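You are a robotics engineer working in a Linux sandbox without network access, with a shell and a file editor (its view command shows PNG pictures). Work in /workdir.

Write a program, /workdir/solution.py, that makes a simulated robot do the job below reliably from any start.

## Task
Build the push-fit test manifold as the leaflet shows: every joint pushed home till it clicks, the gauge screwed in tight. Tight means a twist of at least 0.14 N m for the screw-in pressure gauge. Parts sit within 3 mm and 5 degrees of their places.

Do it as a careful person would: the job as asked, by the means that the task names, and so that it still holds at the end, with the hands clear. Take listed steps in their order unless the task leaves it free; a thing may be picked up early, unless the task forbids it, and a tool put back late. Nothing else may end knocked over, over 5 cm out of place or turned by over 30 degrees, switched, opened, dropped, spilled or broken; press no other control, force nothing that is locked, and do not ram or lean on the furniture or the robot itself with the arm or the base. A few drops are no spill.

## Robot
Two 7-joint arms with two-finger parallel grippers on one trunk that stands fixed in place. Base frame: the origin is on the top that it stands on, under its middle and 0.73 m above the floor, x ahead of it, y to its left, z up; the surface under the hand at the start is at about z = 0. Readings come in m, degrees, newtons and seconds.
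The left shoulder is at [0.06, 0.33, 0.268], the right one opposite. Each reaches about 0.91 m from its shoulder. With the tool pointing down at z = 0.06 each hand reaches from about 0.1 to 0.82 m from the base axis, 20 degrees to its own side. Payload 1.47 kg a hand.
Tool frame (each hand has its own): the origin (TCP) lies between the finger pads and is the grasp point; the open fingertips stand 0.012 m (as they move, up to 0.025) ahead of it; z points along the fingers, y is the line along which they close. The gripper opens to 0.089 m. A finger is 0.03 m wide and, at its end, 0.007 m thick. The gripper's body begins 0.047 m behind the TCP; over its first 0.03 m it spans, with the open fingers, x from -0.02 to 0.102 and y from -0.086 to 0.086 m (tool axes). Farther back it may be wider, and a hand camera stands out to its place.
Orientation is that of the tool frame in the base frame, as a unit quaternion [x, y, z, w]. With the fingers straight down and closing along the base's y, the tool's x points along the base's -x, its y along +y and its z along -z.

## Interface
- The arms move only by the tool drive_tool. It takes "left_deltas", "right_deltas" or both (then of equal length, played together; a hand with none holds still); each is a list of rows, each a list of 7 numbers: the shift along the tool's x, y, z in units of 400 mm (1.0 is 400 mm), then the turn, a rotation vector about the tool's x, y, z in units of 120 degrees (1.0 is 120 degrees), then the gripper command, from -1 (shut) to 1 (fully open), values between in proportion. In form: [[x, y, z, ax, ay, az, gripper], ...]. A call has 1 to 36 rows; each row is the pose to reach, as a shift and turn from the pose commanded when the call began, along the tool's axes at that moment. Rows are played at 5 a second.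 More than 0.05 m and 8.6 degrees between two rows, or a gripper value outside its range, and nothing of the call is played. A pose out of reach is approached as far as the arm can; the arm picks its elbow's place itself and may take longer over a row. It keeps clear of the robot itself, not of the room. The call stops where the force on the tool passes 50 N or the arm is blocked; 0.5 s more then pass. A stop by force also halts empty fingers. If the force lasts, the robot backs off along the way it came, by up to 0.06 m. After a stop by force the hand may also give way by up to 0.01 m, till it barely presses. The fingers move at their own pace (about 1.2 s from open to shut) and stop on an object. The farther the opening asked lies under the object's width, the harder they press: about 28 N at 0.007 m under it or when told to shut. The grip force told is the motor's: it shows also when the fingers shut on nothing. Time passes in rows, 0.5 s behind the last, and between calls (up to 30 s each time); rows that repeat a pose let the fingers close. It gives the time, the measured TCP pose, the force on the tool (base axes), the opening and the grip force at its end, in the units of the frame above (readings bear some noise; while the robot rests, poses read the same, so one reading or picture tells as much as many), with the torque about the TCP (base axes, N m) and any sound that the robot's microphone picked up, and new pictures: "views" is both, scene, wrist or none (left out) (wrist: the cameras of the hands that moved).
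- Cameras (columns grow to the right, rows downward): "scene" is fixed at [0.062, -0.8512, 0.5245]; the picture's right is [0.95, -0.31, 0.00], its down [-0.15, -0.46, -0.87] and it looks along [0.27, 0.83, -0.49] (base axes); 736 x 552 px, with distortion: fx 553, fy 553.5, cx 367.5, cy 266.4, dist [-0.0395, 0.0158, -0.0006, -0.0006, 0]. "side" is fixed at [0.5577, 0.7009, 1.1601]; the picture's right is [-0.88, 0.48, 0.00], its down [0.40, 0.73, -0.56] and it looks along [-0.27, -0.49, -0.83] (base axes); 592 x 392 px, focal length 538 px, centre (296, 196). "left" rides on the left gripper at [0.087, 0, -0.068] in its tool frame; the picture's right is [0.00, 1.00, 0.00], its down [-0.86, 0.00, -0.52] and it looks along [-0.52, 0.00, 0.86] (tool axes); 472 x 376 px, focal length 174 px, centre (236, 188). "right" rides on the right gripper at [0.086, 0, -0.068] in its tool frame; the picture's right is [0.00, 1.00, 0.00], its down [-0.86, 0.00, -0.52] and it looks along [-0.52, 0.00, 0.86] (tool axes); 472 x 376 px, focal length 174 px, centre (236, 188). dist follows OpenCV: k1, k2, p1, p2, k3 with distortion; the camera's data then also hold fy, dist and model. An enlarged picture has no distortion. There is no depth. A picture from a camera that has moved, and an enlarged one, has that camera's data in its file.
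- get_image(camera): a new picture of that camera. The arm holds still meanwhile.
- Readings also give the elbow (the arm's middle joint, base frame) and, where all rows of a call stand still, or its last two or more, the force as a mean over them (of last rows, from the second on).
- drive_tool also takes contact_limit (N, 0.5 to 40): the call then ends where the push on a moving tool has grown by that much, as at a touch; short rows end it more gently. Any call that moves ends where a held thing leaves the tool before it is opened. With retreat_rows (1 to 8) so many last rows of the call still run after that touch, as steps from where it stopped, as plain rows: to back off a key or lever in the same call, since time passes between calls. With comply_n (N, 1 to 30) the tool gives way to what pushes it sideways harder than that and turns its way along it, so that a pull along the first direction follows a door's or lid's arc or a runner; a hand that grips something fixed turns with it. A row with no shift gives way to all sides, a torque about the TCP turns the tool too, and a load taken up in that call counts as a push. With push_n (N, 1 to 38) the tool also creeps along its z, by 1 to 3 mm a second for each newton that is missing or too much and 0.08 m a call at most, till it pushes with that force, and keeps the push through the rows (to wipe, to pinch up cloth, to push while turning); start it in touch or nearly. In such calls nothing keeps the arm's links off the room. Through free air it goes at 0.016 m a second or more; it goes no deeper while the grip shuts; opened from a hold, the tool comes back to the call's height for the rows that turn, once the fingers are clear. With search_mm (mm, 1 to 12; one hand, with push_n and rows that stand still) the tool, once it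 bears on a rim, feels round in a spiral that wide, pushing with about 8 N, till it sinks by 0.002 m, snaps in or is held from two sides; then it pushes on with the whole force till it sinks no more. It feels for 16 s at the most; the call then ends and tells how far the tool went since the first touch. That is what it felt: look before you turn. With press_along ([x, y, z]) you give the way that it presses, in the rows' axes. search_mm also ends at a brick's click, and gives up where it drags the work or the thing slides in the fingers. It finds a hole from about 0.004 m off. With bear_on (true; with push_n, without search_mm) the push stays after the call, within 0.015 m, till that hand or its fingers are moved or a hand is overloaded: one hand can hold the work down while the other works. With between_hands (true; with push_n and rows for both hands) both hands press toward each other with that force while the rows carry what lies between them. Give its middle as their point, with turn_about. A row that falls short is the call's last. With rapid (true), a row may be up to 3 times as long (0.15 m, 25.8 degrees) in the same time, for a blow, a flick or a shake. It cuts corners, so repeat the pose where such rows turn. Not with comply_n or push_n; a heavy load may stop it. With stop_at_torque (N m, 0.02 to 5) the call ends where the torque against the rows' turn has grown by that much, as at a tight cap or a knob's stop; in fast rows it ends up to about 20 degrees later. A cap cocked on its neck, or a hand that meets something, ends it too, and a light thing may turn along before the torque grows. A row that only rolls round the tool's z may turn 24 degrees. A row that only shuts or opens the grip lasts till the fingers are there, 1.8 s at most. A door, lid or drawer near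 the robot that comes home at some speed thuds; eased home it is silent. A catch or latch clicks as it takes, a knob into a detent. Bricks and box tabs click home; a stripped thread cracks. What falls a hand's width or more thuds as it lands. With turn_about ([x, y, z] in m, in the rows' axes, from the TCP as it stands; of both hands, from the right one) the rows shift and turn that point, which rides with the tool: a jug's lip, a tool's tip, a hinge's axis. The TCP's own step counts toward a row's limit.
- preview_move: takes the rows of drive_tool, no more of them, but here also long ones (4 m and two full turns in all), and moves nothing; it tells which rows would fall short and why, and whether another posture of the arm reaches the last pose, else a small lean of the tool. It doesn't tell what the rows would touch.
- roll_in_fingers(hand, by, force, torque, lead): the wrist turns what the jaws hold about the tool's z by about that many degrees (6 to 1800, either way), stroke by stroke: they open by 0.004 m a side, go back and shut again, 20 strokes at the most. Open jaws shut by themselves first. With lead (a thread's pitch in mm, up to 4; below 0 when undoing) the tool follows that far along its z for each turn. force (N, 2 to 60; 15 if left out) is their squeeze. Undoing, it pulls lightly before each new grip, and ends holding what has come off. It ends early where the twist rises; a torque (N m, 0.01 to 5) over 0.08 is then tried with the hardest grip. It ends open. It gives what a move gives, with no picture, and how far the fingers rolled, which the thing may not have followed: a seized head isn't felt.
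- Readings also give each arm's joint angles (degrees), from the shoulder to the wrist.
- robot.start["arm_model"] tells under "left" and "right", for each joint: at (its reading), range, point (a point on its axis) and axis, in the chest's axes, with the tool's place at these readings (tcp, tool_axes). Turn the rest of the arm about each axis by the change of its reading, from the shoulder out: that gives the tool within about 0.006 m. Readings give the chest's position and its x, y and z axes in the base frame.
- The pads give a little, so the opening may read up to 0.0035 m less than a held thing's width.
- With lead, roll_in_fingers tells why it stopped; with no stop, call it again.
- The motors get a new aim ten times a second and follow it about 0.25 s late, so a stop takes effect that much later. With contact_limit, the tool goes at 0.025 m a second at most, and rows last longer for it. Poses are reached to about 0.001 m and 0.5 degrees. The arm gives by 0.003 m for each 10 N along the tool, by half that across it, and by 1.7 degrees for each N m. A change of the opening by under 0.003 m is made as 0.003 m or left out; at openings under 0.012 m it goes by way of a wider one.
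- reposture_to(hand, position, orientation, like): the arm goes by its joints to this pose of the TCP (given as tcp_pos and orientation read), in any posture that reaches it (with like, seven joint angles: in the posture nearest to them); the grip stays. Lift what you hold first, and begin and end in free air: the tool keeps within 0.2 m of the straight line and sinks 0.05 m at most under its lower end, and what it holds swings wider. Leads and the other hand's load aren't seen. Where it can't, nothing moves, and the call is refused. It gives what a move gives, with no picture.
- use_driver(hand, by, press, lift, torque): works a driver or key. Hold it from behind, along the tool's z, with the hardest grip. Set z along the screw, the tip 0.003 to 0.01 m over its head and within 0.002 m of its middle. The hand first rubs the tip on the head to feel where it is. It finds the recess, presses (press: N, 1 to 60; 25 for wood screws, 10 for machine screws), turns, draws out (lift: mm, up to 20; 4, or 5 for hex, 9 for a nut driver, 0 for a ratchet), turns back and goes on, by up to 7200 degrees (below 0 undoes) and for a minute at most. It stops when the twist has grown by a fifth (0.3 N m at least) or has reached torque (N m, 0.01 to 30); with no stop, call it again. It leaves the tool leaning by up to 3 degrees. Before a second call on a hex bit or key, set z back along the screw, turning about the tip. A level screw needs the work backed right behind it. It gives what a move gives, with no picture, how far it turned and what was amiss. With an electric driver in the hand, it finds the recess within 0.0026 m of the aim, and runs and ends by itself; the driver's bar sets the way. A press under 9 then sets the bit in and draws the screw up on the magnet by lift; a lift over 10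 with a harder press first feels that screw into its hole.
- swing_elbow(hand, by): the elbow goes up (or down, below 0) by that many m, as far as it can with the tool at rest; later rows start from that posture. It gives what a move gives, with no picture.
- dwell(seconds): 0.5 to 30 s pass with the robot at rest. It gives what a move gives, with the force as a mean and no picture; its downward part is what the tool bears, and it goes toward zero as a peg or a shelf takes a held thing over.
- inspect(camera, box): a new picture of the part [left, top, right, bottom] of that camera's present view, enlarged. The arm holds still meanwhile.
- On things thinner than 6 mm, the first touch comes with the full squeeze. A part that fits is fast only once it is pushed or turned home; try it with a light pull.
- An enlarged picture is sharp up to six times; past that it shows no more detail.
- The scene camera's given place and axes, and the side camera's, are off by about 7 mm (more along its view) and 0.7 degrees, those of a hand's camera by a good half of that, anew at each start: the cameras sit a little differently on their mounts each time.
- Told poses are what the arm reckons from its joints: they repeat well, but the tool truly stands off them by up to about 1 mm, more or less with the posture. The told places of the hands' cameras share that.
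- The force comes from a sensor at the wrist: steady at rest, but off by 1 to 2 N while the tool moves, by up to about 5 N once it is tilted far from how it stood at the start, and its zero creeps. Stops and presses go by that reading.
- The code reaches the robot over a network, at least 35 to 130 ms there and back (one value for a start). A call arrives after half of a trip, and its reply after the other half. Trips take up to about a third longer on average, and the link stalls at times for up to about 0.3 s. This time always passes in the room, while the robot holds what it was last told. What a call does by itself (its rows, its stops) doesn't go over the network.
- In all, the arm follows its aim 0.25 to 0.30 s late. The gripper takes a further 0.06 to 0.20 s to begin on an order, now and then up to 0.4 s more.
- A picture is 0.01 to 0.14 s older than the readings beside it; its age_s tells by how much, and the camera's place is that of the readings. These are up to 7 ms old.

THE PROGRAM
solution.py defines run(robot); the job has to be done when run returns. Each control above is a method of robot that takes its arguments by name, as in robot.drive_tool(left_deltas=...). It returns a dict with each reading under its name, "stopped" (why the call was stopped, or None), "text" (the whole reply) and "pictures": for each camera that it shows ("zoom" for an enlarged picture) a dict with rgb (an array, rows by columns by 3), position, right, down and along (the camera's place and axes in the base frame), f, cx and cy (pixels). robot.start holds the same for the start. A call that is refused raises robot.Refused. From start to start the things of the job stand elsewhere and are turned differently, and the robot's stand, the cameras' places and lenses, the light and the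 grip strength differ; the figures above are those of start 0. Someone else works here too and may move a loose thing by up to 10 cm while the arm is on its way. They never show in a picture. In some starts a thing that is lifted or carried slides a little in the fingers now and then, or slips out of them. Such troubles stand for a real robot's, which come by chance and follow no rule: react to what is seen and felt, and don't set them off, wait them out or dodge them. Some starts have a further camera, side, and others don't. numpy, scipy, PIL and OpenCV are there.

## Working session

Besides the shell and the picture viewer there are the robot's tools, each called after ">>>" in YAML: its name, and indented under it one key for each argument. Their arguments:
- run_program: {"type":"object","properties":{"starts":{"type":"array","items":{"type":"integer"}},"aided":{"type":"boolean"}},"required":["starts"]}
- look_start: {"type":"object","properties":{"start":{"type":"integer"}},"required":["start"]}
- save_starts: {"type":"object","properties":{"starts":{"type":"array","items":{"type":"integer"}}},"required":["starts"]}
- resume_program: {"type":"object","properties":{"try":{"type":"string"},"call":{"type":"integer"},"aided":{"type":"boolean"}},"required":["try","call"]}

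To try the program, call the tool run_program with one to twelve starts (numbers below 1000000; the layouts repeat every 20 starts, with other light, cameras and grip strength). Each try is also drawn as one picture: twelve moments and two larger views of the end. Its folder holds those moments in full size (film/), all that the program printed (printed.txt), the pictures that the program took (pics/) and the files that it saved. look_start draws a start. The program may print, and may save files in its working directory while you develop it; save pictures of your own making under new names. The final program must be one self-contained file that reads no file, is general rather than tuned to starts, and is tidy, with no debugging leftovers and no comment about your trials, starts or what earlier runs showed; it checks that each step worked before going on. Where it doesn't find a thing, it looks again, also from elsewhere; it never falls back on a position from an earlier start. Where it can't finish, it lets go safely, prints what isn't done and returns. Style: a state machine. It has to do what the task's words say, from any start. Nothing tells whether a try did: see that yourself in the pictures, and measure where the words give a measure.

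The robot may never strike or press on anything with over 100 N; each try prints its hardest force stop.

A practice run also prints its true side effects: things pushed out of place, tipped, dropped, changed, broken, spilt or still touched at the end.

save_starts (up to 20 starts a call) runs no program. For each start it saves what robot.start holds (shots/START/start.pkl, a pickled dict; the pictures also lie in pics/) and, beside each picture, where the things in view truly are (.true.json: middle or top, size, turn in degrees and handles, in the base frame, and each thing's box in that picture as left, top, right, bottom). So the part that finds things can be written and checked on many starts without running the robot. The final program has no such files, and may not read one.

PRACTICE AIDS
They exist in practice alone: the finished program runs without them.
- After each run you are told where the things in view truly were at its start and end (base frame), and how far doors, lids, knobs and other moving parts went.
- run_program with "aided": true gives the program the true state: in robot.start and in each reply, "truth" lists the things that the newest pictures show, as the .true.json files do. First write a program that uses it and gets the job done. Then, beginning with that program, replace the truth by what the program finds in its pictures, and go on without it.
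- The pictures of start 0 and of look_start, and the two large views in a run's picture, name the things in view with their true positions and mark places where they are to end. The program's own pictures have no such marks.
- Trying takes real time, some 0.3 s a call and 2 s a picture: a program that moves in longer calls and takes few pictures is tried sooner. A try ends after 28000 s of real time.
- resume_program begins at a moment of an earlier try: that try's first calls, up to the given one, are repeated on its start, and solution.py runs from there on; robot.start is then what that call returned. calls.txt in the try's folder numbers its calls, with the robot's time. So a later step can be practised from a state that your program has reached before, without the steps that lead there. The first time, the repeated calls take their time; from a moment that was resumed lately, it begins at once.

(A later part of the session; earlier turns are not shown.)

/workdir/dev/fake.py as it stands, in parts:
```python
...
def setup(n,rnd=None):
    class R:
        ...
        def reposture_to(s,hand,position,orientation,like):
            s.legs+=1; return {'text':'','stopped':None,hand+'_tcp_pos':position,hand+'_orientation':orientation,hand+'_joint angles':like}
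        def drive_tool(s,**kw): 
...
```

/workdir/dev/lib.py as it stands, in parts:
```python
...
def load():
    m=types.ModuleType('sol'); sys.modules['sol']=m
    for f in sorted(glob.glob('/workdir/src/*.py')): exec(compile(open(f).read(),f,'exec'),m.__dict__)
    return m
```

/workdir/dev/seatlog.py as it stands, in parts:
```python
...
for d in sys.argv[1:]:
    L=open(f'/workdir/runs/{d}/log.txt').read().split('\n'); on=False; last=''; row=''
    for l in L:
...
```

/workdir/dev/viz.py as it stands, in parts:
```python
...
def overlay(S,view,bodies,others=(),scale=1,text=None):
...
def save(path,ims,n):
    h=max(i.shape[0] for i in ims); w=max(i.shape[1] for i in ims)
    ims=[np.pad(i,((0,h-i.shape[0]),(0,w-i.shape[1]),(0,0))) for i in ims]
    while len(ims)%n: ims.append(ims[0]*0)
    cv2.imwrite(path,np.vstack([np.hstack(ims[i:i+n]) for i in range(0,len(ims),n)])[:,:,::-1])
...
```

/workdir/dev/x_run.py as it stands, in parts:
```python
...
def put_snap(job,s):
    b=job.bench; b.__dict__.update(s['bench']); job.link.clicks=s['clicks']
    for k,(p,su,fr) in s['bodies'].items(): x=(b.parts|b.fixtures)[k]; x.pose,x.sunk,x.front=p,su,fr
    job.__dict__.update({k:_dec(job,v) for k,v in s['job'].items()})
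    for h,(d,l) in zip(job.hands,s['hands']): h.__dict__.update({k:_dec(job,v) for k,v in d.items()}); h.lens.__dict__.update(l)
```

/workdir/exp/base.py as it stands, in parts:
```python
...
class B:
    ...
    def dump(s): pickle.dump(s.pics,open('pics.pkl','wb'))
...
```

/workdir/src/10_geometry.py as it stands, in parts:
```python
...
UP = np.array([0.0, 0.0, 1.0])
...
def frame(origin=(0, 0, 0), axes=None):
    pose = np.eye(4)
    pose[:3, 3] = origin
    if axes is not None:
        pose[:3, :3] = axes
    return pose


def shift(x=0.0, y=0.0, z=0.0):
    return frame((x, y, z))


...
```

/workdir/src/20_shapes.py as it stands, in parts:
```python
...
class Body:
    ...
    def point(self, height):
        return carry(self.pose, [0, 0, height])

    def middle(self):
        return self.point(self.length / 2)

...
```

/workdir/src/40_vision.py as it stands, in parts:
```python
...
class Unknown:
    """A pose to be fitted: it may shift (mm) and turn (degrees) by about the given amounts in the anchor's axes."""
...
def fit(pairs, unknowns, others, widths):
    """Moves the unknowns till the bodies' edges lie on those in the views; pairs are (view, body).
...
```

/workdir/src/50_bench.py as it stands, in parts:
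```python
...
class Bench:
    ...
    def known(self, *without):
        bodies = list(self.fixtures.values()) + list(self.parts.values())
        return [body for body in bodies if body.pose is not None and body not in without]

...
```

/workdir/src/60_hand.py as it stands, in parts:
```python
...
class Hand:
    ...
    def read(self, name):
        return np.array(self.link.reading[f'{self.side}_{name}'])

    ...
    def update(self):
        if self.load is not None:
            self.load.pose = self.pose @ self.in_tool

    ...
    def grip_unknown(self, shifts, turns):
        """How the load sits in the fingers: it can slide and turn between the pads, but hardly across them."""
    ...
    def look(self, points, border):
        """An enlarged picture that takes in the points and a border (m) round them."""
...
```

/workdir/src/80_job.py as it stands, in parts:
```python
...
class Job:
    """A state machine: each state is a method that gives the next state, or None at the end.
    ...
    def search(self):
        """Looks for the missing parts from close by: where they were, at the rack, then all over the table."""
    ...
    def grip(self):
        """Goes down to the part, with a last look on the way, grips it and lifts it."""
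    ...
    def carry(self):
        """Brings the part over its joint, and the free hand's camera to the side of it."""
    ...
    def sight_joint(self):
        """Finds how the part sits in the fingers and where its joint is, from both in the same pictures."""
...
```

```bash
cd /workdir && cat dev/hooks.py dev/x_run.py dev/lg.sh dev/replay.py; ls runs/025_start69 | head -30; ls runs/025_start69 | wc -l
```

```text
import pickle,time,traceback
np.set_printoptions(precision=4,suppress=True,linewidth=220)
class Recorder:
    def __init__(s,robot):
        s.robot=robot; s.Refused=robot.Refused; s.start=robot.start; s.f=open('log.pkl','wb'); pickle.dump(('start',{},dict(robot.start)),s.f); s.t=robot.start['clock']; s.n=0
        s.txt=open('log.txt','w')
    def note(s,*a): print(*a,file=s.txt); s.txt.flush()
    def __getattr__(s,name):
        def call(**kw):
            s.n+=1
            try: r=getattr(s.robot,name)(**kw)
            except s.Refused as e:
                pickle.dump((name,kw,str(e)),s.f); s.note(name,'REFUSED',e); raise
            pickle.dump((name,kw,dict(r)),s.f); s.f.flush()
            h=kw.get('hand') or kw.get('camera') or ('left' if 'left_deltas' in kw else 'right')
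            extra=[l[:260] for l in r['text'].split('\n') if not l.startswith(('left_','right_','left j','right j','chest','clock'))]
            opts={k:v for k,v in kw.items() if k not in('left_deltas','right_deltas','hand','camera','position','orientation','like')}
            if name in('inspect','get_image') : pass
            else: s.note(s.n,name[:5],h[0],len(kw.get(h+'_deltas',())),opts or '','t',r['clock'],np.round(np.array(r[h+'_tcp_pos'])*1000,1),'F',np.array(r[h+'_contact_force']),'T',np.array(r[h+'_wrist_torque']),'w',r[h+'_width'],r[h+'_finger_force'],np.round(r[h+'_joint angles']).astype(int) if name[:3]=='rep' else '',r['stopped'] or '',extra or '')
            return r
        return call

def _rgb(view):
    t=view.tone; g=t[...,2]-(t[...,0]+t[...,1])/3
    return np.clip(np.exp(np.dstack([g+t[...,0],g,g+t[...,1]]))-8,0,255).astype(np.uint8)
def run(robot):
    import os,sys
    rec=Recorder(robot); snap=SNAP and pickle.loads(zlib.decompress(base64.b64decode(SNAP)))
    if snap:
        rec.n=snap['n']; rec.start=dict(snap['reading']); rec.start.update({k:v for k,v in robot.start.items() if k!='pictures'}); rec.start['pictures']={s:dict(f=f,cx=c[0],cy=c[1],rgb=np.zeros((376,472,3))) for s,(f,c) in snap['cams'].items()}
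    job=Job(rec); G=globals(); fit0=fit; cnt=[0]; os.makedirs('fits',exist_ok=True); state=['']
    def fit1(pairs,unknowns,others,widths):
        before=[b.pose for _,b in pairs]; r=fit0(pairs,unknowns,others,widths)
        if state[0] in('survey','calibrate'): return r
        cnt[0]+=1; ims={}
        for (v,b),s,p0 in zip(pairs,r,before):
            if v.tone.shape[0]>400: continue
            im=ims.setdefault(id(v),_rgb(v)); o=Outline(v,b,list(others),.001)
            if len(o.points):
                for p,u in zip(o.pixels,o.pull(.00035)[1]): im[int(round(p[1])),int(round(p[0]))]=(0,255,0) if u>.5 else (255,0,255)
            if b.front==2 and job.hand.in_tool is not None: rec.note('   in_tool',np.round(job.hand.in_tool[:3,3]*1000,1),np.round(job.hand.in_tool[:3,2],3))
            rec.note('   fit',cnt[0],b.name,'support %.2f'%s,'moved',np.round((b.pose-p0)[:3,3]*1000,1),np.round(rotation_vector(b.pose@inverse(p0)),1),'at',np.round(b.pose[:3,3]*1000,1),'lean %.1f'%lean(b.pose))
        if state[0] in('align','carry','check','exp','grip','approach') and False:
            pickle.dump(([(v.tone.astype(np.float16),v.told,v.lens.correction,v.lens.table,v.focal,v.centre,[(x.name,[(p.corners.astype(np.float32),p.colour) for p in x.pieces],x.pose,x.front) for x in v.scenery],b.name,b.pose,b.front,b.sunk) for v,b in pairs]),open(f'fit{cnt[0]:03d}.pkl','wb'))
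        for k,im in enumerate(ims.values()):
            cv2.putText(im,f'{cnt[0]} {state[0]} '+' '.join('%.2f'%s for s in r),(3,12),0,.45,(255,255,0),1); cv2.imwrite(f'fit{cnt[0]:03d}{"abcdefgh"[k]}.jpg',im[:,:,::-1],[1,95])
        return r
    G['fit']=fit1
    def wrap(name):
        f=getattr(job,name)
        def g():
            state[0]=name; t=time.process_time(); mv=job.hand and job.hand.entered
            rec.note('==',name,job.part and job.part.name,'call',rec.n,*(('pitch',mv.grasp.pitch,np.round(mv.grasp.pose[:3,3]*1000),'cost %.2f'%mv.cost,mv.hand.side) if name=='grip' else ()))
            pickle.dump(take_snap(job,name,rec.n),open(f'snap{rec.n}_{name}.pkl','wb'))
            try: return f()
            except Setback as e: rec.note('!! setback',e); raise
        g.__name__=name; setattr(job,name,g)
    for name in 'survey calibrate search approach grip set_down carry align seat push release press twist screw check recover give_up finish next_step'.split():
        if hasattr(job,name): wrap(name)
    res0=Bench.resemblance
    def res(b,p,v):
        r=res0(b,p,v); rec.note('   resemblance %.2f'%r,state[0]); return r
    Bench.resemblance=res
    play0=Hand.play
    def play(h,poses,**o):
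        r=play0(h,poses,**o)
        if h.load is not None and state[0] in('align','seat','push','exp') and job.seen:
            rec.note('      end-mouth',np.round((h.load.pose[:3,3]-job.seen.mouth)*1000,1),'aimed',np.round(((poses[-1]@h.in_tool)[:3,3]-job.seen.mouth)*1000,1),'lean %.1f'%lean(h.load.pose))
        return r
    Hand.play=play
    if snap:
        put_snap(job,snap); job.survey=getattr(job,snap['state'])
        if 'experiment' in G: state[0]='exp'; job.survey=lambda: experiment(job,rec)
    try: job.run()
    finally:
        pickle.dump(dict(poses={x.name:x.pose for x in job.bench.known()},extent=job.bench.extent,lens=[(h.lens.correction,h.lens.white,h.lens.table) for h in job.hands]),open('poses.pkl','wb'))
        print('clock',job.link.reading['clock'],'cpu',round(time.process_time()))

import zlib,base64
def _enc(job,v):
    if isinstance(v,Hand): return ('@hand',v.side)
    if isinstance(v,Body): return ('@body',v.name)
    if isinstance(v,(Joint,Grasp,Move)): return ('@obj',type(v).__name__,{k:_enc(job,x) for k,x in v.__dict__.items()})
    return v
def _dec(job,v):
    if isinstance(v,tuple) and len(v) and isinstance(v[0],str):
        if v[0]=='@hand': return job.hands[v[1]=='left']
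        if v[0]=='@body': return (job.bench.parts|job.bench.fixtures)[v[1]]
        if v[0]=='@obj': return globals()[v[1]](**{k:_dec(job,x) for k,x in v[2].items()})
    return v
def take_snap(job,state,n):
    b=job.bench
    return dict(state=state,n=n,reading={k:v for k,v in job.link.reading.items() if k!='pictures'},cams={h.side:(h.focal,h.centre) for h in job.hands},clicks=job.link.clicks,
      job={k:_enc(job,v) for k,v in job.__dict__.items() if k not in('link','bench','hands','planner','overviews','view') and not callable(v)},
      bench={k:v for k,v in b.__dict__.items() if k not in('parts','fixtures')},bodies={k:(x.pose,x.sunk,x.front) for k,x in (b.parts|b.fixtures).items()},
      hands=[({k:_enc(job,v) for k,v in h.__dict__.items() if k not in('link','other','arm','lens')},dict(h.lens.__dict__)) for h in job.hands])
def put_snap(job,s):
    b=job.bench; b.__dict__.update(s['bench']); job.link.clicks=s['clicks']
    for k,(p,su,fr) in s['bodies'].items(): x=(b.parts|b.fixtures)[k]; x.pose,x.sunk,x.front=p,su,fr
    job.__dict__.update({k:_dec(job,v) for k,v in s['job'].items()})
    for h,(d,l) in zip(job.hands,s['hands']): h.__dict__.update({k:_dec(job,v) for k,v in d.items()}); h.lens.__dict__.update(l)
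#!/bin/bash
# usage: lg.sh rundir from [to]
sed -n "/$2/,/${3:-ZZZZ}/p" runs/$1/log.txt | sed 's/  */ /g; s/\[ /[/g; s/ \]/]/g' | cut -c1-${W:-230}
import sys,pickle,time,json,glob; sys.path.insert(0,'/workdir/dev')
from t_v2 import *
def entries(d):
    f=open(d+'/log.pkl','rb'); out=[]
    while True:
        try: out.append(pickle.load(f))
        except EOFError: return out
class Done(BaseException): pass
class Replay:
    class Refused(Exception): pass
    def __init__(s,d): s.E=entries(d); s.start=s.E[0][2]; s.k=0
    def note(s,*a): print(*a)
    def __getattr__(s,name):
        def call(**kw):
            s.k+=1
            if s.k>=len(s.E): raise Done()
            n,k,r=s.E[s.k]
            if n!=name: print('DIVERGED',s.k,n,name); raise Done()
            if isinstance(r,str): raise s.Refused(r)
            return r
        return call
def data(n):
    d=pickle.load(open(glob.glob(f'/workdir/runs/010_start{n}')[0]+'/data.pkl','rb')); vs=[]
    for name,tone,told,corr,table,f,c,sc in d['views']:
        v=View(tone.astype(np.float32),told,Lens(corr,table=table),f,c,[Body(a,[Piece(*p) for p in ps],[],pose=po,front=fr) for a,ps,po,fr in sc]); vs.append((name,v))
    return vs,d['fix'],d['extent']
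calls.txt
film
film.png
fit001a.jpg
fit002a.jpg
fit003a.jpg
fit004a.jpg
fit005a.jpg
fit005b.jpg
fit006a.jpg
fit007a.jpg
fit008a.jpg
fit009a.jpg
fit010a.jpg
fit010b.jpg
fit011a.jpg
fit011b.jpg
fit012a.jpg
fit013a.jpg
fit014a.jpg
fit014b.jpg
fit015a.jpg
fit016a.jpg
fit017a.jpg
fit018a.jpg
fit019a.jpg
fit019b.jpg
fit020a.jpg
fit020b.jpg
fit021a.jpg
283
```

```bash
cd /workdir && grep -n "^==\|^!!" runs/025_start69/log.txt | grep -n "shut-off" | head -30; W=190 dev/lg.sh 025_start69 '== approach shut-off' '== seat shut-off' | head -70; cat dev/fm.py
```

```text
70:534:== approach shut-off valve call 294
71:544:== grip shut-off valve call 300 pitch -45 [-17.   0.  15.] cost 2.04 right
72:558:== carry shut-off valve call 308
73:569:== align shut-off valve call 315
74:602:== seat shut-off valve call 327
75:631:!! setback the shut-off valve does not go in
76:632:== recover shut-off valve call 341
77:640:== carry shut-off valve call 345
78:659:== align shut-off valve call 357
79:692:== seat shut-off valve call 369
80:697:== push shut-off valve call 371
81:706:== release shut-off valve call 375
82:709:== check shut-off valve call 377
83:727:!! setback the shut-off valve is not in its joint
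84:728:== recover shut-off valve call 391
85:731:== search shut-off valve call 393
86:794:== approach shut-off valve call 472
87:803:!! setback the shut-off valve is no longer where it was
88:804:== recover shut-off valve call 477
89:807:== search shut-off valve call 479
90:816:== approach shut-off valve call 488
91:825:!! setback the shut-off valve is no longer where it was
92:826:== recover shut-off valve call 493
93:828:== search shut-off valve call 494
94:837:== approach shut-off valve call 503
95:846:!! setback the shut-off valve is no longer where it was
96:847:== recover shut-off valve call 508
97:849:== search shut-off valve call 509
98:858:== approach shut-off valve call 518
99:867:!! setback the shut-off valve is no longer where it was
== approach shut-off valve call 294
295 repos l 0 t 561.7 [219.4 520.8 429.6] F [-0.1 -0.2 -0.1] T [0.03 0.01 0.01] w 0.0385 0.1 [-44 -29 0 109 -7 112 150] 
296 drive l 1 t 562.5 [219.9 520.4 429.5] F [-0.1 -0.3 0.1] T [0.05 0. 0.] w 0.0385 0.0 
297 repos r 0 t 565.5 [533.1 -131.1 280.9] F [-0.5 0.5 0.5] T [-0.1 -0.03 -0.06] w 0.0389 0.1 [12 -2 -6 123 61 61 -81] 
298 repos r 0 t 567.3 [463.7 -213.2 110.8] F [-0.3 0.2 0.3] T [-0.04 0. -0.04] w 0.0389 0.0 [13 -6 -3 153 99 27 -131] 
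299 drive r 1 t 568.6 [463.5 -213. 110.5] F [-0.2 0.4 0.3] T [-0.06 0.01 -0.05] w 0.0468 0.1 
 fit 73 shut-off valve support 0.76 moved [0.5 -0.1 0.3] [-0.7 -1.7 -0.1] at [502.5 -167.1 13.8] lean 90.6
 resemblance 0.57 approach
 fit 74 shut-off valve support 0.76 moved [0.8 -0.4 0.4] [-5.7 -7.6 -0.6] at [502.5 -167.1 13.8] lean 90.6
 resemblance 0.57 approach
== grip shut-off valve call 300 pitch -45 [-17. 0. 15.] cost 2.04 right
301 drive r 5 t 572.1 [492.8 -178.1 64.8] F [-0.1 0.2 0.4] T [-0.06 0.03 -0.03] w 0.0468 0.0 
 fit 75 shut-off valve support 0.73 moved [0.1 -0.1 -0.3] [2.7 3.8 -0.] at [502.6 -167.2 13.4] lean 90.2
 fit 75 shut-off valve support 0.76 moved [0.1 -0.1 -0.3] [2.7 3.8 -0.] at [502.6 -167.2 13.4] lean 90.2
 resemblance 0.36 grip
303 drive r 1 t 573.5 [493.7 -178.7 57.1] F [-0.3 0.3 0.3] T [-0.06 0. -0.04] w 0.0468 0.1 
304 drive r 10 {'contact_limit': 6} t 576.2 [493.9 -178.8 29.7] F [-0.2 0.4 0.4] T [-0.07 0.02 -0.04] w 0.0468 0.1 
305 drive r 1 t 577.6 [493.9 -178.8 29.8] F [0. 0.2 0.6] T [-0.06 0. -0.04] w 0.0259 28.4 
306 drive r 6 t 579.5 [493.4 -179.2 64.4] F [-0.2 0.1 -0.3] T [-0.02 -0.02 -0.04] w 0.0259 27.9 
307 drive r 4 t 581.0 [465.5 -215.7 110.4] F [0.1 0. -0.1] T [-0.02 0.04 -0.01] w 0.0259 27.9 
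 in_tool [-1.5 0.8 21.8] [-0.705 0. -0.71]
 fit 76 shut-off valve support 0.50 moved [0.5 -0.6 -0.2] [2.7 3.7 0.] at [474.8 -204.7 93.9] lean 89.9
 in_tool [-2.6 0.7 22.7] [-0.689 0.003 -0.725]
 fit 77 shut-off valve support 0.51 moved [0.3 -0.6 -1.5] [14.7 19.8 0.] at [474.5 -204.7 92.5] lean 88.7
== carry shut-off valve call 308
reposture_to REFUSED it found no way there; nothing moved
310 repos r 0 t 583.6 [488.3 33.5 353.5] F [-0.1 0.1 0.1] T [-0.05 -0.01 -0.01] w 0.0259 27.7 [32 -7 -6 126 87 48 -66] 
311 repos r 0 t 586.7 [331.4 90.5 156.3] F [-0.3 0.4 0.2] T [-0.03 -0.11 0.08] w 0.0259 27.3 [40 27 1 99 37 83 45] 
312 drive r 1 t 587.6 [331.5 90.5 156.] F [0. 0.6 0.] T [-0.04 -0.07 0.11] w 0.0259 27.7 
 in_tool [-1.2 0.3 22.4] [-0.7 -0.001 -0.714]
 fit 78 shut-off valve support 0.47 moved [0.1 0.5 -0.6] [0.1 0.4 7.2] at [315.6 95.4 141.] lean 0.6
 in_tool [0.1 1.3 26.2] [-0.594 -0.027 -0.804]
 fit 79 shut-off valve support 0.42 moved [-2. 0.1 -4.3] [2.8 8.2 21.7] at [313.5 95.1 137.4] lean 8.7
314 repos l 0 t 591.5 [357.8 226.1 218.] F [-0.2 -0.3 0.1] T [0.04 0.03 0.03] w 0.0385 0.1 [-17 -4 0 138 48 94 36] 
315 drive l 1 t 592.4 [357.8 226.5 218.2] F [-0.1 -0.3 0.] T [0.03 0.04 0.02] w 0.0385 0.0 
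== align shut-off valve call 315
 in_tool [-2.3 0.5 23.5] [-0.704 -0.003 -0.71]
 fit 80 shut-off valve support 0.46 moved [-1.6 0.3 -0.] [-0.2 -0.3 -0.9] at [314. 95.7 141.] lean 0.4
 fit 80 blue pipe support 0.71 moved [-1.8 -0.1 -0.] [0. 0. 0.] at [313.6 94.7 52.] lean 0.0
 in_tool [-2.3 0.5 23.5] [-0.704 -0.003 -0.71]
 fit 80 shut-off valve support 0.57 moved [-1.6 0.3 -0.] [-0.2 -0.3 -0.9] at [314. 95.7 141.] lean 0.4
 fit 80 blue pipe support 0.81 moved [-1.8 -0.1 -0.] [0. 0. 0.] at [313.6 94.7 52.] lean 0.0
318 drive r 2 t 594.2 [330.9 89.7 150.] F [-0.3 0.4 0.] T [-0.03 -0.09 0.08] w 0.0259 27.8 
 end-mouth [-0. 0.4 7.9] aimed [0. 0. 8.] lean 0.3
 in_tool [-6.6 0.8 27.5] [-0.672 -0.008 -0.74]
 fit 81 shut-off valve support 0.46 moved [-5.7 1.6 0.2] [0.8 2.3 16.2] at [307.9 96.7 135.1] lean 2.4
 fit 81 blue pipe support 0.74 moved [-0.8 -0.3 0.1] [0. 0. 0.] at [314.6 94.5 52.1] lean 0.0
 in_tool [-6.6 0.8 27.5] [-0.672 -0.008 -0.74]
 fit 81 shut-off valve support 0.54 moved [-5.7 1.6 0.2] [0.8 2.3 16.2] at [307.9 96.7 135.1] lean 2.4
 fit 81 blue pipe support 0.79 moved [-0.8 -0.3 0.1] [0. 0. 0.] at [314.6 94.5 52.1] lean 0.0
321 drive r 2 t 596.3 [337.4 88. 147.5] F [-0.2 0.5 0.4] T [-0.04 -0.11 0.08] w 0.0259 27.9 
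 end-mouth [0.4 0.2 4.5] aimed [0. -0. 4.] lean 0.1
 in_tool [-9.9 0.9 30.1] [-0.672 -0.009 -0.741]
 fit 82 shut-off valve support 0.42 moved [-4. 1.2 0.3] [-0. 0.1 9.5] at [310.9 95.9 131.9] lean 0.2
 fit 82 blue pipe support 0.73 moved [-1.2 -0. 0.2] [0. 0. 0.] at [314.1 94.8 52.2] lean 0.0
 in_tool [-9.9 0.9 30.1] [-0.672 -0.009 -0.741]
 fit 82 shut-off valve support 0.35 moved [-4. 1.2 0.3] [-0. 0.1 9.5] at [310.9 95.9 131.9] lean 0.2
 fit 82 blue pipe support 0.79 moved [-1.2 -0. 0.2] [0. 0. 0.] at [314.1 94.8 52.2] lean 0.0
324 drive r 2 t 598.1 [340.8 87. 146.1] F [-0.2 0.4 0.2] T [-0.03 -0.1 0.07] w 0.0259 27.8 
 end-mouth [0.2 0.2 3.3] aimed [0. -0. 4.] lean 0.2
 in_tool [-14.1 1.1 33.2] [-0.635 -0.011 -0.773]
 fit 83 shut-off valve support 0.41 moved [-4.9 1.4 0.6] [0.9 2.7 4.3] at [309.4 96.4 131.1] lean 2.9
 fit 83 blue pipe support 0.75 moved [0.4 -0.7 0.5] [0. 0. 0.] at [315.7 94.1 52.5] lean 0.0
 in_tool [-14.1 1.1 33.2] [-0.635 -0.011 -0.773]
 fit 83 shut-off valve support 0.41 moved [-4.9 1.4 0.6] [0.9 2.7 4.3] at [309.4 96.4 131.1] lean 2.9
 fit 83 blue pipe support 0.83 moved [0.4 -0.7 0.5] [0. 0. 0.] at [315.7 94.1 52.5] lean 0.0
327 drive r 2 t 600.1 [346.7 85.2 148.6] F [-0.2 0.4 0.1] T [-0.03 -0.08 0.07] w 0.0259 27.9 
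 end-mouth [0.4 0.3 4.4] aimed [0. 0. 4.] lean 0.0
== seat shut-off valve call 327
== approach shut-off valve call 472
import sys,glob,cv2,numpy as np; sys.path.insert(0,'/workdir/dev'); import viz
fs=[]
for a in sys.argv[2:]:
    d,r=a.split(':'); al=sorted(glob.glob(f'/workdir/runs/{d}/fit*.jpg'))
    for x in r.split(','):
        if x[0]=='-': fs+=al[int(x):]
        else:
            lo,hi=(x.split('-')+[x])[:2]; fs+=[f for f in al if int(lo)<=int(f[-8:-5])<=int(hi)]
viz.save('/workdir/view/a.png',[cv2.imread(f)[:,:,::-1] for f in fs],int(sys.argv[1]))
```

```bash
cd /workdir && python dev/fm.py 3 025_start69:75-76,78,80,83
```

```text
(no output)
```

View /workdir/view/a.png

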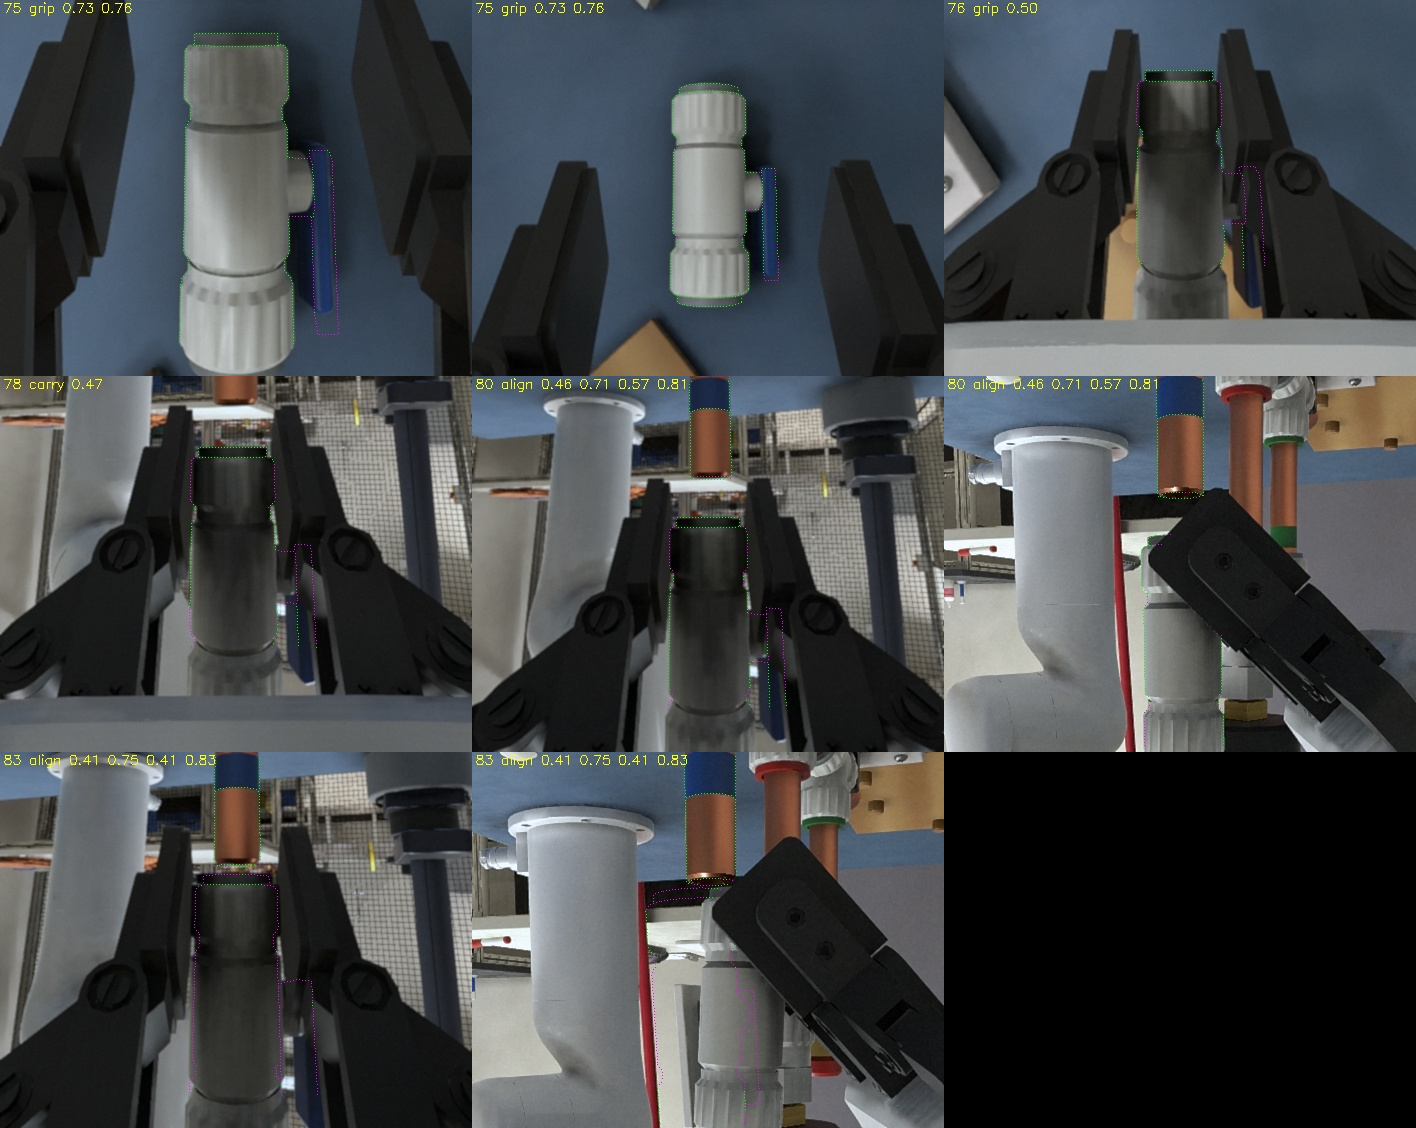

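```bash
cd /workdir && cat dev/build.py dev/ed.py dev/viz.py; head -20 dev/t_v2.py; head -30 dev/lib.py
```

```text
import sys,glob,zlib,base64; sys.path.insert(0,'/workdir/dev')
import lib
# build.py [dbg] [rundir:snapname] [extra files]
a=sys.argv[1:]; extra=[]; tail=''
if a and a[0]=='dbg':
    extra=['/workdir/dev/hooks.py','/workdir/dev/x_run.py']; a=a[1:]; snap=None
    if a and ':' in a[0]:
        d,c=a[0].split(':'); f=sorted(glob.glob(f'/workdir/runs/{d}/snap{c}*.pkl'))[0]; print(f); snap=base64.b64encode(zlib.compress(open(f,'rb').read())).decode(); a=a[1:]
    tail=f'\nSNAP={snap!r}\n'
open('/workdir/solution.py','w').write(lib.source(extra+a)+tail)
def sub(f,a,b,c=1):
    import glob
    f=glob.glob('/workdir/src/'+f+'*')[0] if f.isdigit() else f
    s=open(f).read(); assert a in s,(f,a); assert c==0 or s.count(a)==1,('many',f,a); open(f,'w').write(s.replace(a,b))
def between(f,a,b,new):
    import glob
    f=glob.glob('/workdir/src/'+f+'*')[0] if f.isdigit() else f
    s=open(f).read(); i=s.index(a); j=s.index(b,i+1) if b else len(s); open(f,'w').write(s[:i]+new+s[j:])
import numpy as np,cv2
def rgb_of(view):
    t=view.tone; g=t[...,2]-(t[...,0]+t[...,1])/3
    return np.clip(np.exp(np.dstack([g+t[...,0],g,g+t[...,1]]))-8,0,255).astype(np.uint8)
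def overlay(S,view,bodies,others=(),scale=1,text=None):
    im=cv2.resize(rgb_of(view),None,fx=scale,fy=scale,interpolation=cv2.INTER_LINEAR)
    for b in bodies:
        o=S.Outline(view,b,list(others),0.001)
        if not len(o.points): continue
        sure=o.pull(0.00035)[1]
        for p,s in zip(o.pixels,sure):
            q=np.round((p+.5)*scale-.5).astype(int)
            im[q[1],q[0]]=(0,255,0) if s>.5 else (255,0,255)
            if scale>=2: im[q[1]:q[1]+2,q[0]:q[0]+2]=im[q[1],q[0]]
    if text: cv2.putText(im,text,(3,12),0,0.4,(255,255,0),1)
    return im
def save(path,ims,n):
    h=max(i.shape[0] for i in ims); w=max(i.shape[1] for i in ims)
    ims=[np.pad(i,((0,h-i.shape[0]),(0,w-i.shape[1]),(0,0))) for i in ims]
    while len(ims)%n: ims.append(ims[0]*0)
    cv2.imwrite(path,np.vstack([np.hstack(ims[i:i+n]) for i in range(0,len(ims),n)])[:,:,::-1])
PAL=np.array([(40,70,120),(255,255,255),(140,140,140),(0,0,0),(200,160,90),(255,110,40),(150,150,0),(255,0,0),(0,255,0),(0,0,255),(255,255,0),(90,0,90)],np.uint8)
def classes(view): return PAL[view.shares()[:12].argmax(0)]
import sys,pickle,time,json,glob; sys.path.insert(0,'/workdir/dev')
import lib,viz; S=lib.load(); globals().update({k:v for k,v in S.__dict__.items() if k[:2]!='__'})
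np.set_printoptions(precision=4,suppress=True,linewidth=200)
TN={'red pipe':'red-taped copper pipe','blue pipe':'blue-taped copper pipe','green pipe':'green-taped copper pipe','yellow pipe':'yellow-taped copper pipe','gauge fitting':'push-fit gauge fitting','gauge':'screw-in pressure gauge','relief valve':'push-fit relief valve','shut-off valve':'push-fit shut-off valve','stop end':'push-fit stop end','leaflet':'leaflet'}
def truth(n):
    t={}
    for f in glob.glob(f'/workdir/shots/{n%20}/pics/*.true.json'):
        for o in json.load(open(f))['things']: t[o['name']]=o
    return t
class Fake:
    Refused=KeyError
    def __init__(s,n):
        s.P={c['cam']:c for c in pickle.load(open(f'runs/009_start{n}/survey.pkl','rb'))}
        s.start=pickle.load(open(f'shots/{n%20}/start.pkl','rb')); s.start.update(s.P['left']['reading'])
    def get_image(s,camera): return dict(text='',pictures={camera:s.P[camera]})
    def inspect(s,camera,box): return dict(text='',pictures={'zoom':min(s.P[camera]['tiles'],key=lambda z:np.abs(np.subtract(z['box'],box)).sum())})
if __name__=='__main__':
  ims=[]
  for n in map(int,sys.argv[1:]):
    link=Link(Fake(n)); L,R=Hand(link,'left'),Hand(link,'right'); L.other,R.other=R,L
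import glob,sys,types
def source(extra=()):
    return ''.join(open(f).read() for f in sorted(glob.glob('/workdir/src/*.py'))+list(extra))
def load():
    m=types.ModuleType('sol'); sys.modules['sol']=m
    for f in sorted(glob.glob('/workdir/src/*.py')): exec(compile(open(f).read(),f,'exec'),m.__dict__)
    return m
```

```bash
cd /workdir && cat > dev/off.py <<'EOF'
import sys,pickle,glob,re,time; sys.path.insert(0,'/workdir/dev')
import lib,viz
S=lib.load(); S.pickle=pickle; S.SNAP=None; exec(compile(open('/workdir/dev/x_run.py').read(),'x_run','exec'),S.__dict__)
globals().update({k:v for k,v in S.__dict__.items() if k[:2]!='__'})
np.set_printoptions(precision=4,suppress=True,linewidth=200)
_E={}
def entries(d):
    if d not in _E:
        _E.clear(); f=open(f'/workdir/runs/{d}/log.pkl','rb'); out=[]
        while True:
            try: out.append(pickle.load(f))
            except (EOFError,pickle.UnpicklingError): break
        _E[d]=out
    return _E[d]
class Done(BaseException): pass
def side_of(kw): return kw.get('hand') or kw.get('camera') or ('left' if 'left_deltas' in kw else 'right')
class Replay:
    class Refused(Exception): pass
    def __init__(s,d,k): s.E=entries(d); s.start=dict(s.E[0][2]); s.k=k
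    def __getattr__(s,name):
        def call(**kw):
            for j in range(s.k+1,min(len(s.E),s.k+4)):
                n,k,r=s.E[j]
                if n==name and side_of(k)==side_of(kw):
                    s.k=j
                    if isinstance(r,str): raise s.Refused(r)
                    return r
            raise Done()
        return call
def snaps(d,state='*'):
    return sorted((int(re.search(r'snap(\d+)_',f)[1]),f) for f in glob.glob(f'/workdir/runs/{d}/snap*_{state}.pkl'))
_job={}
def at(d,call,state='*'):
    f=glob.glob(f'/workdir/runs/{d}/snap{call}_{state}.pkl')[0]; snap=pickle.load(open(f,'rb')); rep=Replay(d,call)
    job=Job(rep); job.link.reading.update(snap['reading']); put_snap(job,snap); return job,rep
def goto(job,rep,k):
    """readings as after logged call k"""
    rep.k=k
    for j in range(k,0,-1):
        if not isinstance(rep.E[j][2],str): job.link.reading.update(rep.E[j][2]); break
    for h in job.hands: h.aim=h.pose; h.update()
def show(ims,n=3): viz.save('/workdir/view/a.png',ims,n)
def ov(view,bodies,others=(),text=None,scale=1): return viz.overlay(S,view,bodies,others,scale,text)
EOF
cat > dev/t30.py <<'EOF'
from off import *
job,rep=at('025_start69',315,'align')
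job.sight_joint(); goto(job,rep,318)
hand,part,mouth=job.hand,job.part,job.joint.mouth
points = [part.point(0), part.point(min(part.length, 0.05)), mouth, mouth - 0.015 * UP]
views = [each.look(points, part.radius + 0.008) for each in (hand, job.watcher)]
ims=[ov(v,[part,job.host],job.bench.known(),scale=1) for v in views]
it0=hand.in_tool; told=[v.told for v in views]
for widths in ((2.5,),(2.5,1.2),(1.2,.6,.3)):
    hand.in_tool=it0; hand.update()
    for v,t in zip(views,told): v.told=t
    host=replace(job.host)
    unknowns = [hand.grip_unknown(3,3), Unknown(host, 'pose', (1, 1, 0.7), 0, shift(*mouth))]
    unknowns += [Unknown(view, 'told', slack, 0.12, view.told) for view, slack in zip(views, (0.3, 1.5))]
    r=fit([(view, body) for view in views for body in (part, host)], unknowns, job.bench.known(job.host) + [host], widths)
    print(widths,np.round(r,2),hand.in_tool[:3,3]*1000,[(v.told-t)[:3,3]*1000 for v,t in zip(views,told)])
    if len(widths)==1: ims+=[ov(v,[part,host],job.bench.known(job.host)+[host]) for v in views]
show(ims,2)
EOF
cd dev && python t30.py
```

```text
(2.5,) [0.36 0.61 0.27 0.79] [-4.0865  0.212  26.2356] [array([ 0.0151,  0.008 , -0.051 ]), array([-0.4374, -1.0987,  0.1713])]
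(2.5, 1.2) [0.44 0.72 0.48 0.82] [-7.4466  0.6087 28.5281] [array([ 0.2689, -0.0839,  0.0068]), array([-1.2405,  1.8042,  0.2887])]
(1.2, 0.6, 0.3) [0.48 0.74 0.37 0.73] [-0.8787  0.4494 23.1775] [array([0.1955, 0.0193, 0.0176]), array([-1.8061, -0.8211, -0.5578])]
```

View /workdir/view/a.png

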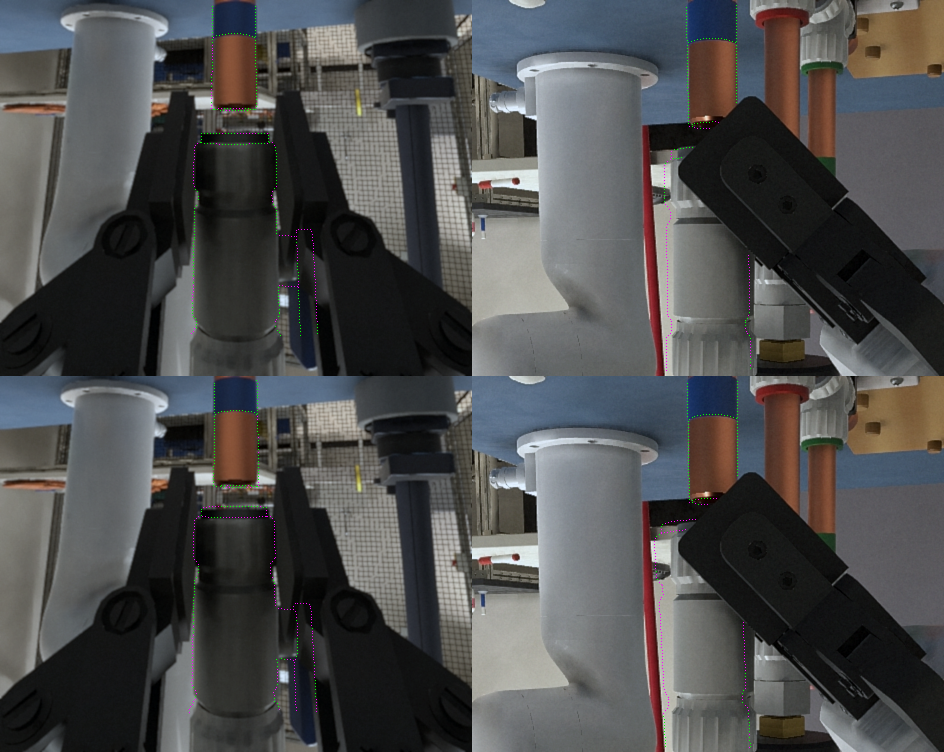

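```bash
cd /workdir && ls runs | tr '\n' ' '; cat > dev/t31.py <<'EOF'
# collects mounting episodes from logs
from off import *
eps=[]
for d in sorted(glob.glob('/workdir/runs/02[5-9]_*')+glob.glob('/workdir/runs/0[3-9]?_*')):
    d=d.split('/')[-1]; sn=[(n,f.split('/')[-1][:-4].split('_',1)[1]) for n,f in snaps(d)]
    order=[l.split() for l in open(f'/workdir/runs/{d}/log.txt') if l.startswith('==')]
    seq=[(w[1],int(w[w.index('call')+1])) for w in order]
    for i,(s,n) in enumerate(seq):
        if s=='grip' and [x[0] for x in seq[i+1:i+4]]==['carry','align','seat']:
            job,rep=at(d,n,'grip'); job.view=None
            E=rep.E
            # nominal: part pose at the time of the carry snapshot is after check_load, so redo take
            k0=max(j for j in range(n+1) if E[j][0]=='inspect'); goto(job,rep,k0-1); job.view=job.hand.look(job.part.middle(),.03); goto(job,rep,n)
            nominal=[]
            job.check_load=lambda: nominal.append(job.hand.in_tool)
            try: job.grip()
            except (Setback,Done) as e: print(d,n,'skip',e); continue
            nc,na,ns,nn=[x[1] for x in seq[i+1:i+5]]
            good=seq[i+4][0] in('push','screw')
            ins=[j for j in range(n+1,ns+1) if E[j][0]=='inspect'][1:]
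            r=E[nn][2]; sd=job.hand.side
            T=frame(r[sd+'_tcp_pos'],Rotation.from_quat(r[sd+'_orientation']).as_matrix())
            eps.append(dict(run=d,part=job.part.name,grip=n,carry=nc,align=na,seat=ns,end=nn,good=good,nominal=nominal[0],T=T,F=np.array(r[sd+'_contact_force']),ins=[(j,E[j][1]['camera']) for j in ins],side=sd,tries=(nn-ns)//2))
            j2,_=at(d,ns,'seat'); h=j2.hand
            en=((T@nominal[0])[:3,3]-j2.joint.mouth)*1000; ef=((T@h.in_tool)[:3,3]-j2.seen.mouth)*1000
            ends=np.outer((0,job.part.length),UP)
            print(d[-7:],job.part.name.ljust(14),sd[0],'ok ' if good else 'BAD','tries',(nn-ns)//2,'nominal err',en[:2].round(1),'final err',ef[:2].round(1),'F',eps[-1]['F'][:2],'slid',(np.linalg.norm(carry(h.in_tool,ends)-carry(nominal[0],ends),axis=1)*1000).round(1),'sights',len([1 for j,c in eps[-1]['ins'] if j>na and c==sd]))
pickle.dump(eps,open('/workdir/dev/eps.pkl','wb'))
EOF
cd dev && python t31.py
```

```text
002_start14 003_start14 004_start2 005_start0 006_start0 007_start0 008_start0 009_start20 009_start31 009_start32 009_start38 010_start43 010_start46 010_start47 010_start49 010_start51 010_start52 010_start54 010_start58 011_start46 011_start47 012_start46 012_start47 013_start100 013_start101 013_start102 013_start103 013_start104 013_start105 013_start106 013_start107 013_start108 013_start109 014_start60 014_start61 014_start62 014_start63 014_start64 014_start65 015_start68 015_start70 015_start71 015_start72 015_start73 015_start75 015_start76 015_start77 015_start79 016_start77 017_start60 017_start62 017_start64 017_start69 017_start70 018_start62 019_start62 020_start62 021_start62 022_start62 023_start61 023_start62 023_start64 023_start67 024_start64 025_start61 025_start62 025_start64 025_start67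 025_start69 025_start72 start61 red pipe       l ok  tries 1 nominal err [-0.9 -0.6] final err [-0.2  0.7] F [ 0.4 -0.2] slid [1.9 1.5] sights 2
start61 blue pipe      r ok  tries 1 nominal err [-1.  -0.9] final err [-0.1 -0.1] F [ 0.  -0.1] slid [2.5 2.3] sights 2
start61 green pipe     r ok  tries 1 nominal err [-2.1 -2.6] final err [-0.1 -0.5] F [-0.3  0. ] slid [3.5 3.7] sights 2
start61 gauge fitting  r ok  tries 1 nominal err [ 0.5 -1.1] final err [ 0.5 -0.1] F [-0.4 -0.3] slid [0.8 2. ] sights 2
start61 gauge          r ok  tries 1 nominal err [ 0.7 -0.7] final err [0.2 0.3] F [-0.9 -1.6] slid [1.1 1.2] sights 2
start61 relief valve   l ok  tries 1 nominal err [-0.1 -0.1] final err [-0.1  0. ] F [-0.6  1.7] slid [2.  2.9] sights 2
start61 shut-off valve l ok  tries 1 nominal err [1.  0.7] final err [-0.  -0.1] F [-1.7  1.2] slid [2.5 2.1] sights 2
start61 yellow pipe    l ok  tries 1 nominal err [-0.6  0. ] final err [0.3 0.2] F [-0.5  0.6] slid [4.  3.6] sights 2
start61 stop end       l ok  tries 1 nominal err [ 1.5 -0.3] final err [ 0.7 -0.5] F [-1.5  1.2] slid [2.3 2.2] sights 2
start62 red pipe       r ok  tries 1 nominal err [-3.3  2.8] final err [-0.7 -0.2] F [0.1 0. ] slid [4.5 3.9] sights 2
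start62 red pipe       r ok  tries 1 nominal err [-0.7  1.1] final err [ 0.1 -0.1] F [ 0.4 -0.4] slid [1.8 0.5] sights 2
start62 blue pipe      r ok  tries 1 nominal err [-0.  -0.5] final err [0.2 0.2] F [0.4 0.1] slid [1.5 1. ] sights 2
start62 green pipe     r ok  tries 1 nominal err [-0.6 -0.5] final err [ 0.2 -0.3] F [0.2 0.3] slid [1.7 1.2] sights 2
start62 gauge fitting  l ok  tries 1 nominal err [1.1 0.9] final err [0.  0.4] F [0.1 0.6] slid [1.2 1.5] sights 2
start62 gauge          r ok  tries 1 nominal err [0.  0.4] final err [-0.3 -0.1] F [ 0.  -0.1] slid [1.2 1. ] sights 2
start62 relief valve   r ok  tries 1 nominal err [0.6 0.6] final err [-0.   0.6] F [ 0.2 -0.8] slid [0.3 0.5] sights 2
start62 shut-off valve r ok  tries 1 nominal err [1.7 0.1] final err [-0.1  0.3] F [-0.2 -1.6] slid [3.4 1.2] sights 2
start62 yellow pipe    r ok  tries 1 nominal err [-3.2  0.4] final err [-0.1  0.3] F [ 0.8 -0.4] slid [3.6 1.4] sights 2
start64 red pipe       r ok  tries 1 nominal err [-1.2 -0.7] final err [-0.3 -0.1] F [0.2 0.2] slid [0.8 1. ] sights 2
start64 blue pipe      r ok  tries 1 nominal err [-0.3 -1.3] final err [-0.   0.1] F [ 0.2 -0.1] slid [2.1 1.7] sights 2
start64 green pipe     r ok  tries 1 nominal err [ 0.1 -2.3] final err [ 0.1 -0.3] F [0.1 0. ] slid [2.5 2.1] sights 2
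start64 gauge fitting  l ok  tries 1 nominal err [ 0.3 -0.6] final err [0.1 0.3] F [-2.7 -1.7] slid [1.3 1.8] sights 2
start64 gauge          l ok  tries 1 nominal err [ 0.2 -1.4] final err [-0.1 -0.4] F [-0.4  0.7] slid [1.2 1.1] sights 2
start64 relief valve   r ok  tries 1 nominal err [ 1.  -0.7] final err [-0.   0.3] F [0.6 0.7] slid [0.7 0.4] sights 2
start64 shut-off valve r ok  tries 1 nominal err [ 1.1 -1. ] final err [0.1 0.3] F [ 0.3 -0.8] slid [3.5 2.3] sights 2
start64 yellow pipe    l ok  tries 1 nominal err [ 0.2 -1.6] final err [ 0.1 -0.3] F [-2.4 -1.5] slid [2.  5.7] sights 3
start64 stop end       l ok  tries 1 nominal err [ 0.6 -2.2] final err [ 0.4 -0.4] F [0.2 0.6] slid [2.8 3.3] sights 2
start67 red pipe       r ok  tries 1 nominal err [-1.2 -0.3] final err [0.2 0. ] F [-0.1 -0.2] slid [1.8 1.7] sights 2
start67 blue pipe      r ok  tries 1 nominal err [-0.9 -0.8] final err [-0.3 -0.4] F [0.3 0. ] slid [1. 1.] sights 2
start67 green pipe     r ok  tries 1 nominal err [-1.3 -1.1] final err [ 0.1 -0.4] F [ 0.2 -0.1] slid [2.8 2.7] sights 2
start67 gauge fitting  r ok  tries 1 nominal err [0.7 0.1] final err [-0.1  0.4] F [0.2 0.2] slid [1.6 1. ] sights 2
start67 gauge          r ok  tries 1 nominal err [-0.4  0.9] final err [0.3 0.1] F [-0.6 -1.4] slid [0.9 0.7] sights 2
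start67 relief valve   r ok  tries 1 nominal err [0.5 0.5] final err [-0.2 -0. ] F [-0.5 -0.9] slid [1.9 0.4] sights 2
start67 shut-off valve l ok  tries 1 nominal err [-0.6 -1. ] final err [-0.1  0.1] F [-1.5  2.3] slid [1.8 0.8] sights 2
start69 red pipe       l ok  tries 1 nominal err [-0.  -0.7] final err [ 0.2 -0.4] F [-0.3  0.2] slid [1.5 1.6] sights 2
start69 blue pipe      r ok  tries 1 nominal err [-0.9  0.1] final err [-0.  -0.2] F [ 0.2 -0.1] slid [2.2 2.1] sights 2
start69 green pipe     r ok  tries 1 nominal err [-0.9  0.2] final err [-0.1  0. ] F [-0.2 -0.1] slid [1.9 1.7] sights 2
start69 gauge fitting  l ok  tries 1 nominal err [-0.8 -0.4] final err [ 0.1 -0.2] F [-0.1  0. ] slid [3.3 3.8] sights 2
start69 gauge          l ok  tries 1 nominal err [-0.3  0.2] final err [-0.1  0.3] F [-0.9  0.9] slid [1.  0.9] sights 2
start69 relief valve   r ok  tries 1 nominal err [-0.1  0.4] final err [ 0.2 -0.5] F [-2.4 -3.5] slid [1.4 1. ] sights 2
start69 shut-off valve r BAD tries 7 nominal err [18.1 -6.6] final err [ 1.2 -1.7] F [-0.6  0.1] slid [17.1  9.7] sights 4
start72 red pipe       l ok  tries 1 nominal err [-1.6  0.4] final err [-0.2  0.2] F [ 0.3 -0.7] slid [2.1 2.1] sights 2
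start72 blue pipe      r ok  tries 1 nominal err [-1.   0.9] final err [0.2 0.2] F [-0.3  0.1] slid [2.4 2.5] sights 2
start72 green pipe     r ok  tries 1 nominal err [-2.7  0.9] final err [-0.1 -0.1] F [-0.1 -0.1] slid [3.2 3.7] sights 2
start72 gauge fitting  l ok  tries 1 nominal err [1.  1.3] final err [-0.2  0. ] F [-1.4 -0.4] slid [2.  1.8] sights 2
start72 gauge          l ok  tries 1 nominal err [-0.9 -0.7] final err [-0.5 -0.1] F [-1.4  2.1] slid [1.  0.8] sights 2
start72 relief valve   l ok  tries 1 nominal err [-0.2 -0.4] final err [ 0.2 -1. ] F [ 1.1 -3.2] slid [1.7 1.1] sights 2
start72 shut-off valve l ok  tries 1 nominal err [-0.7 -0.9] final err [-0.3 -0.4] F [-1.9  0.4] slid [2.6 2.9] sights 2
```

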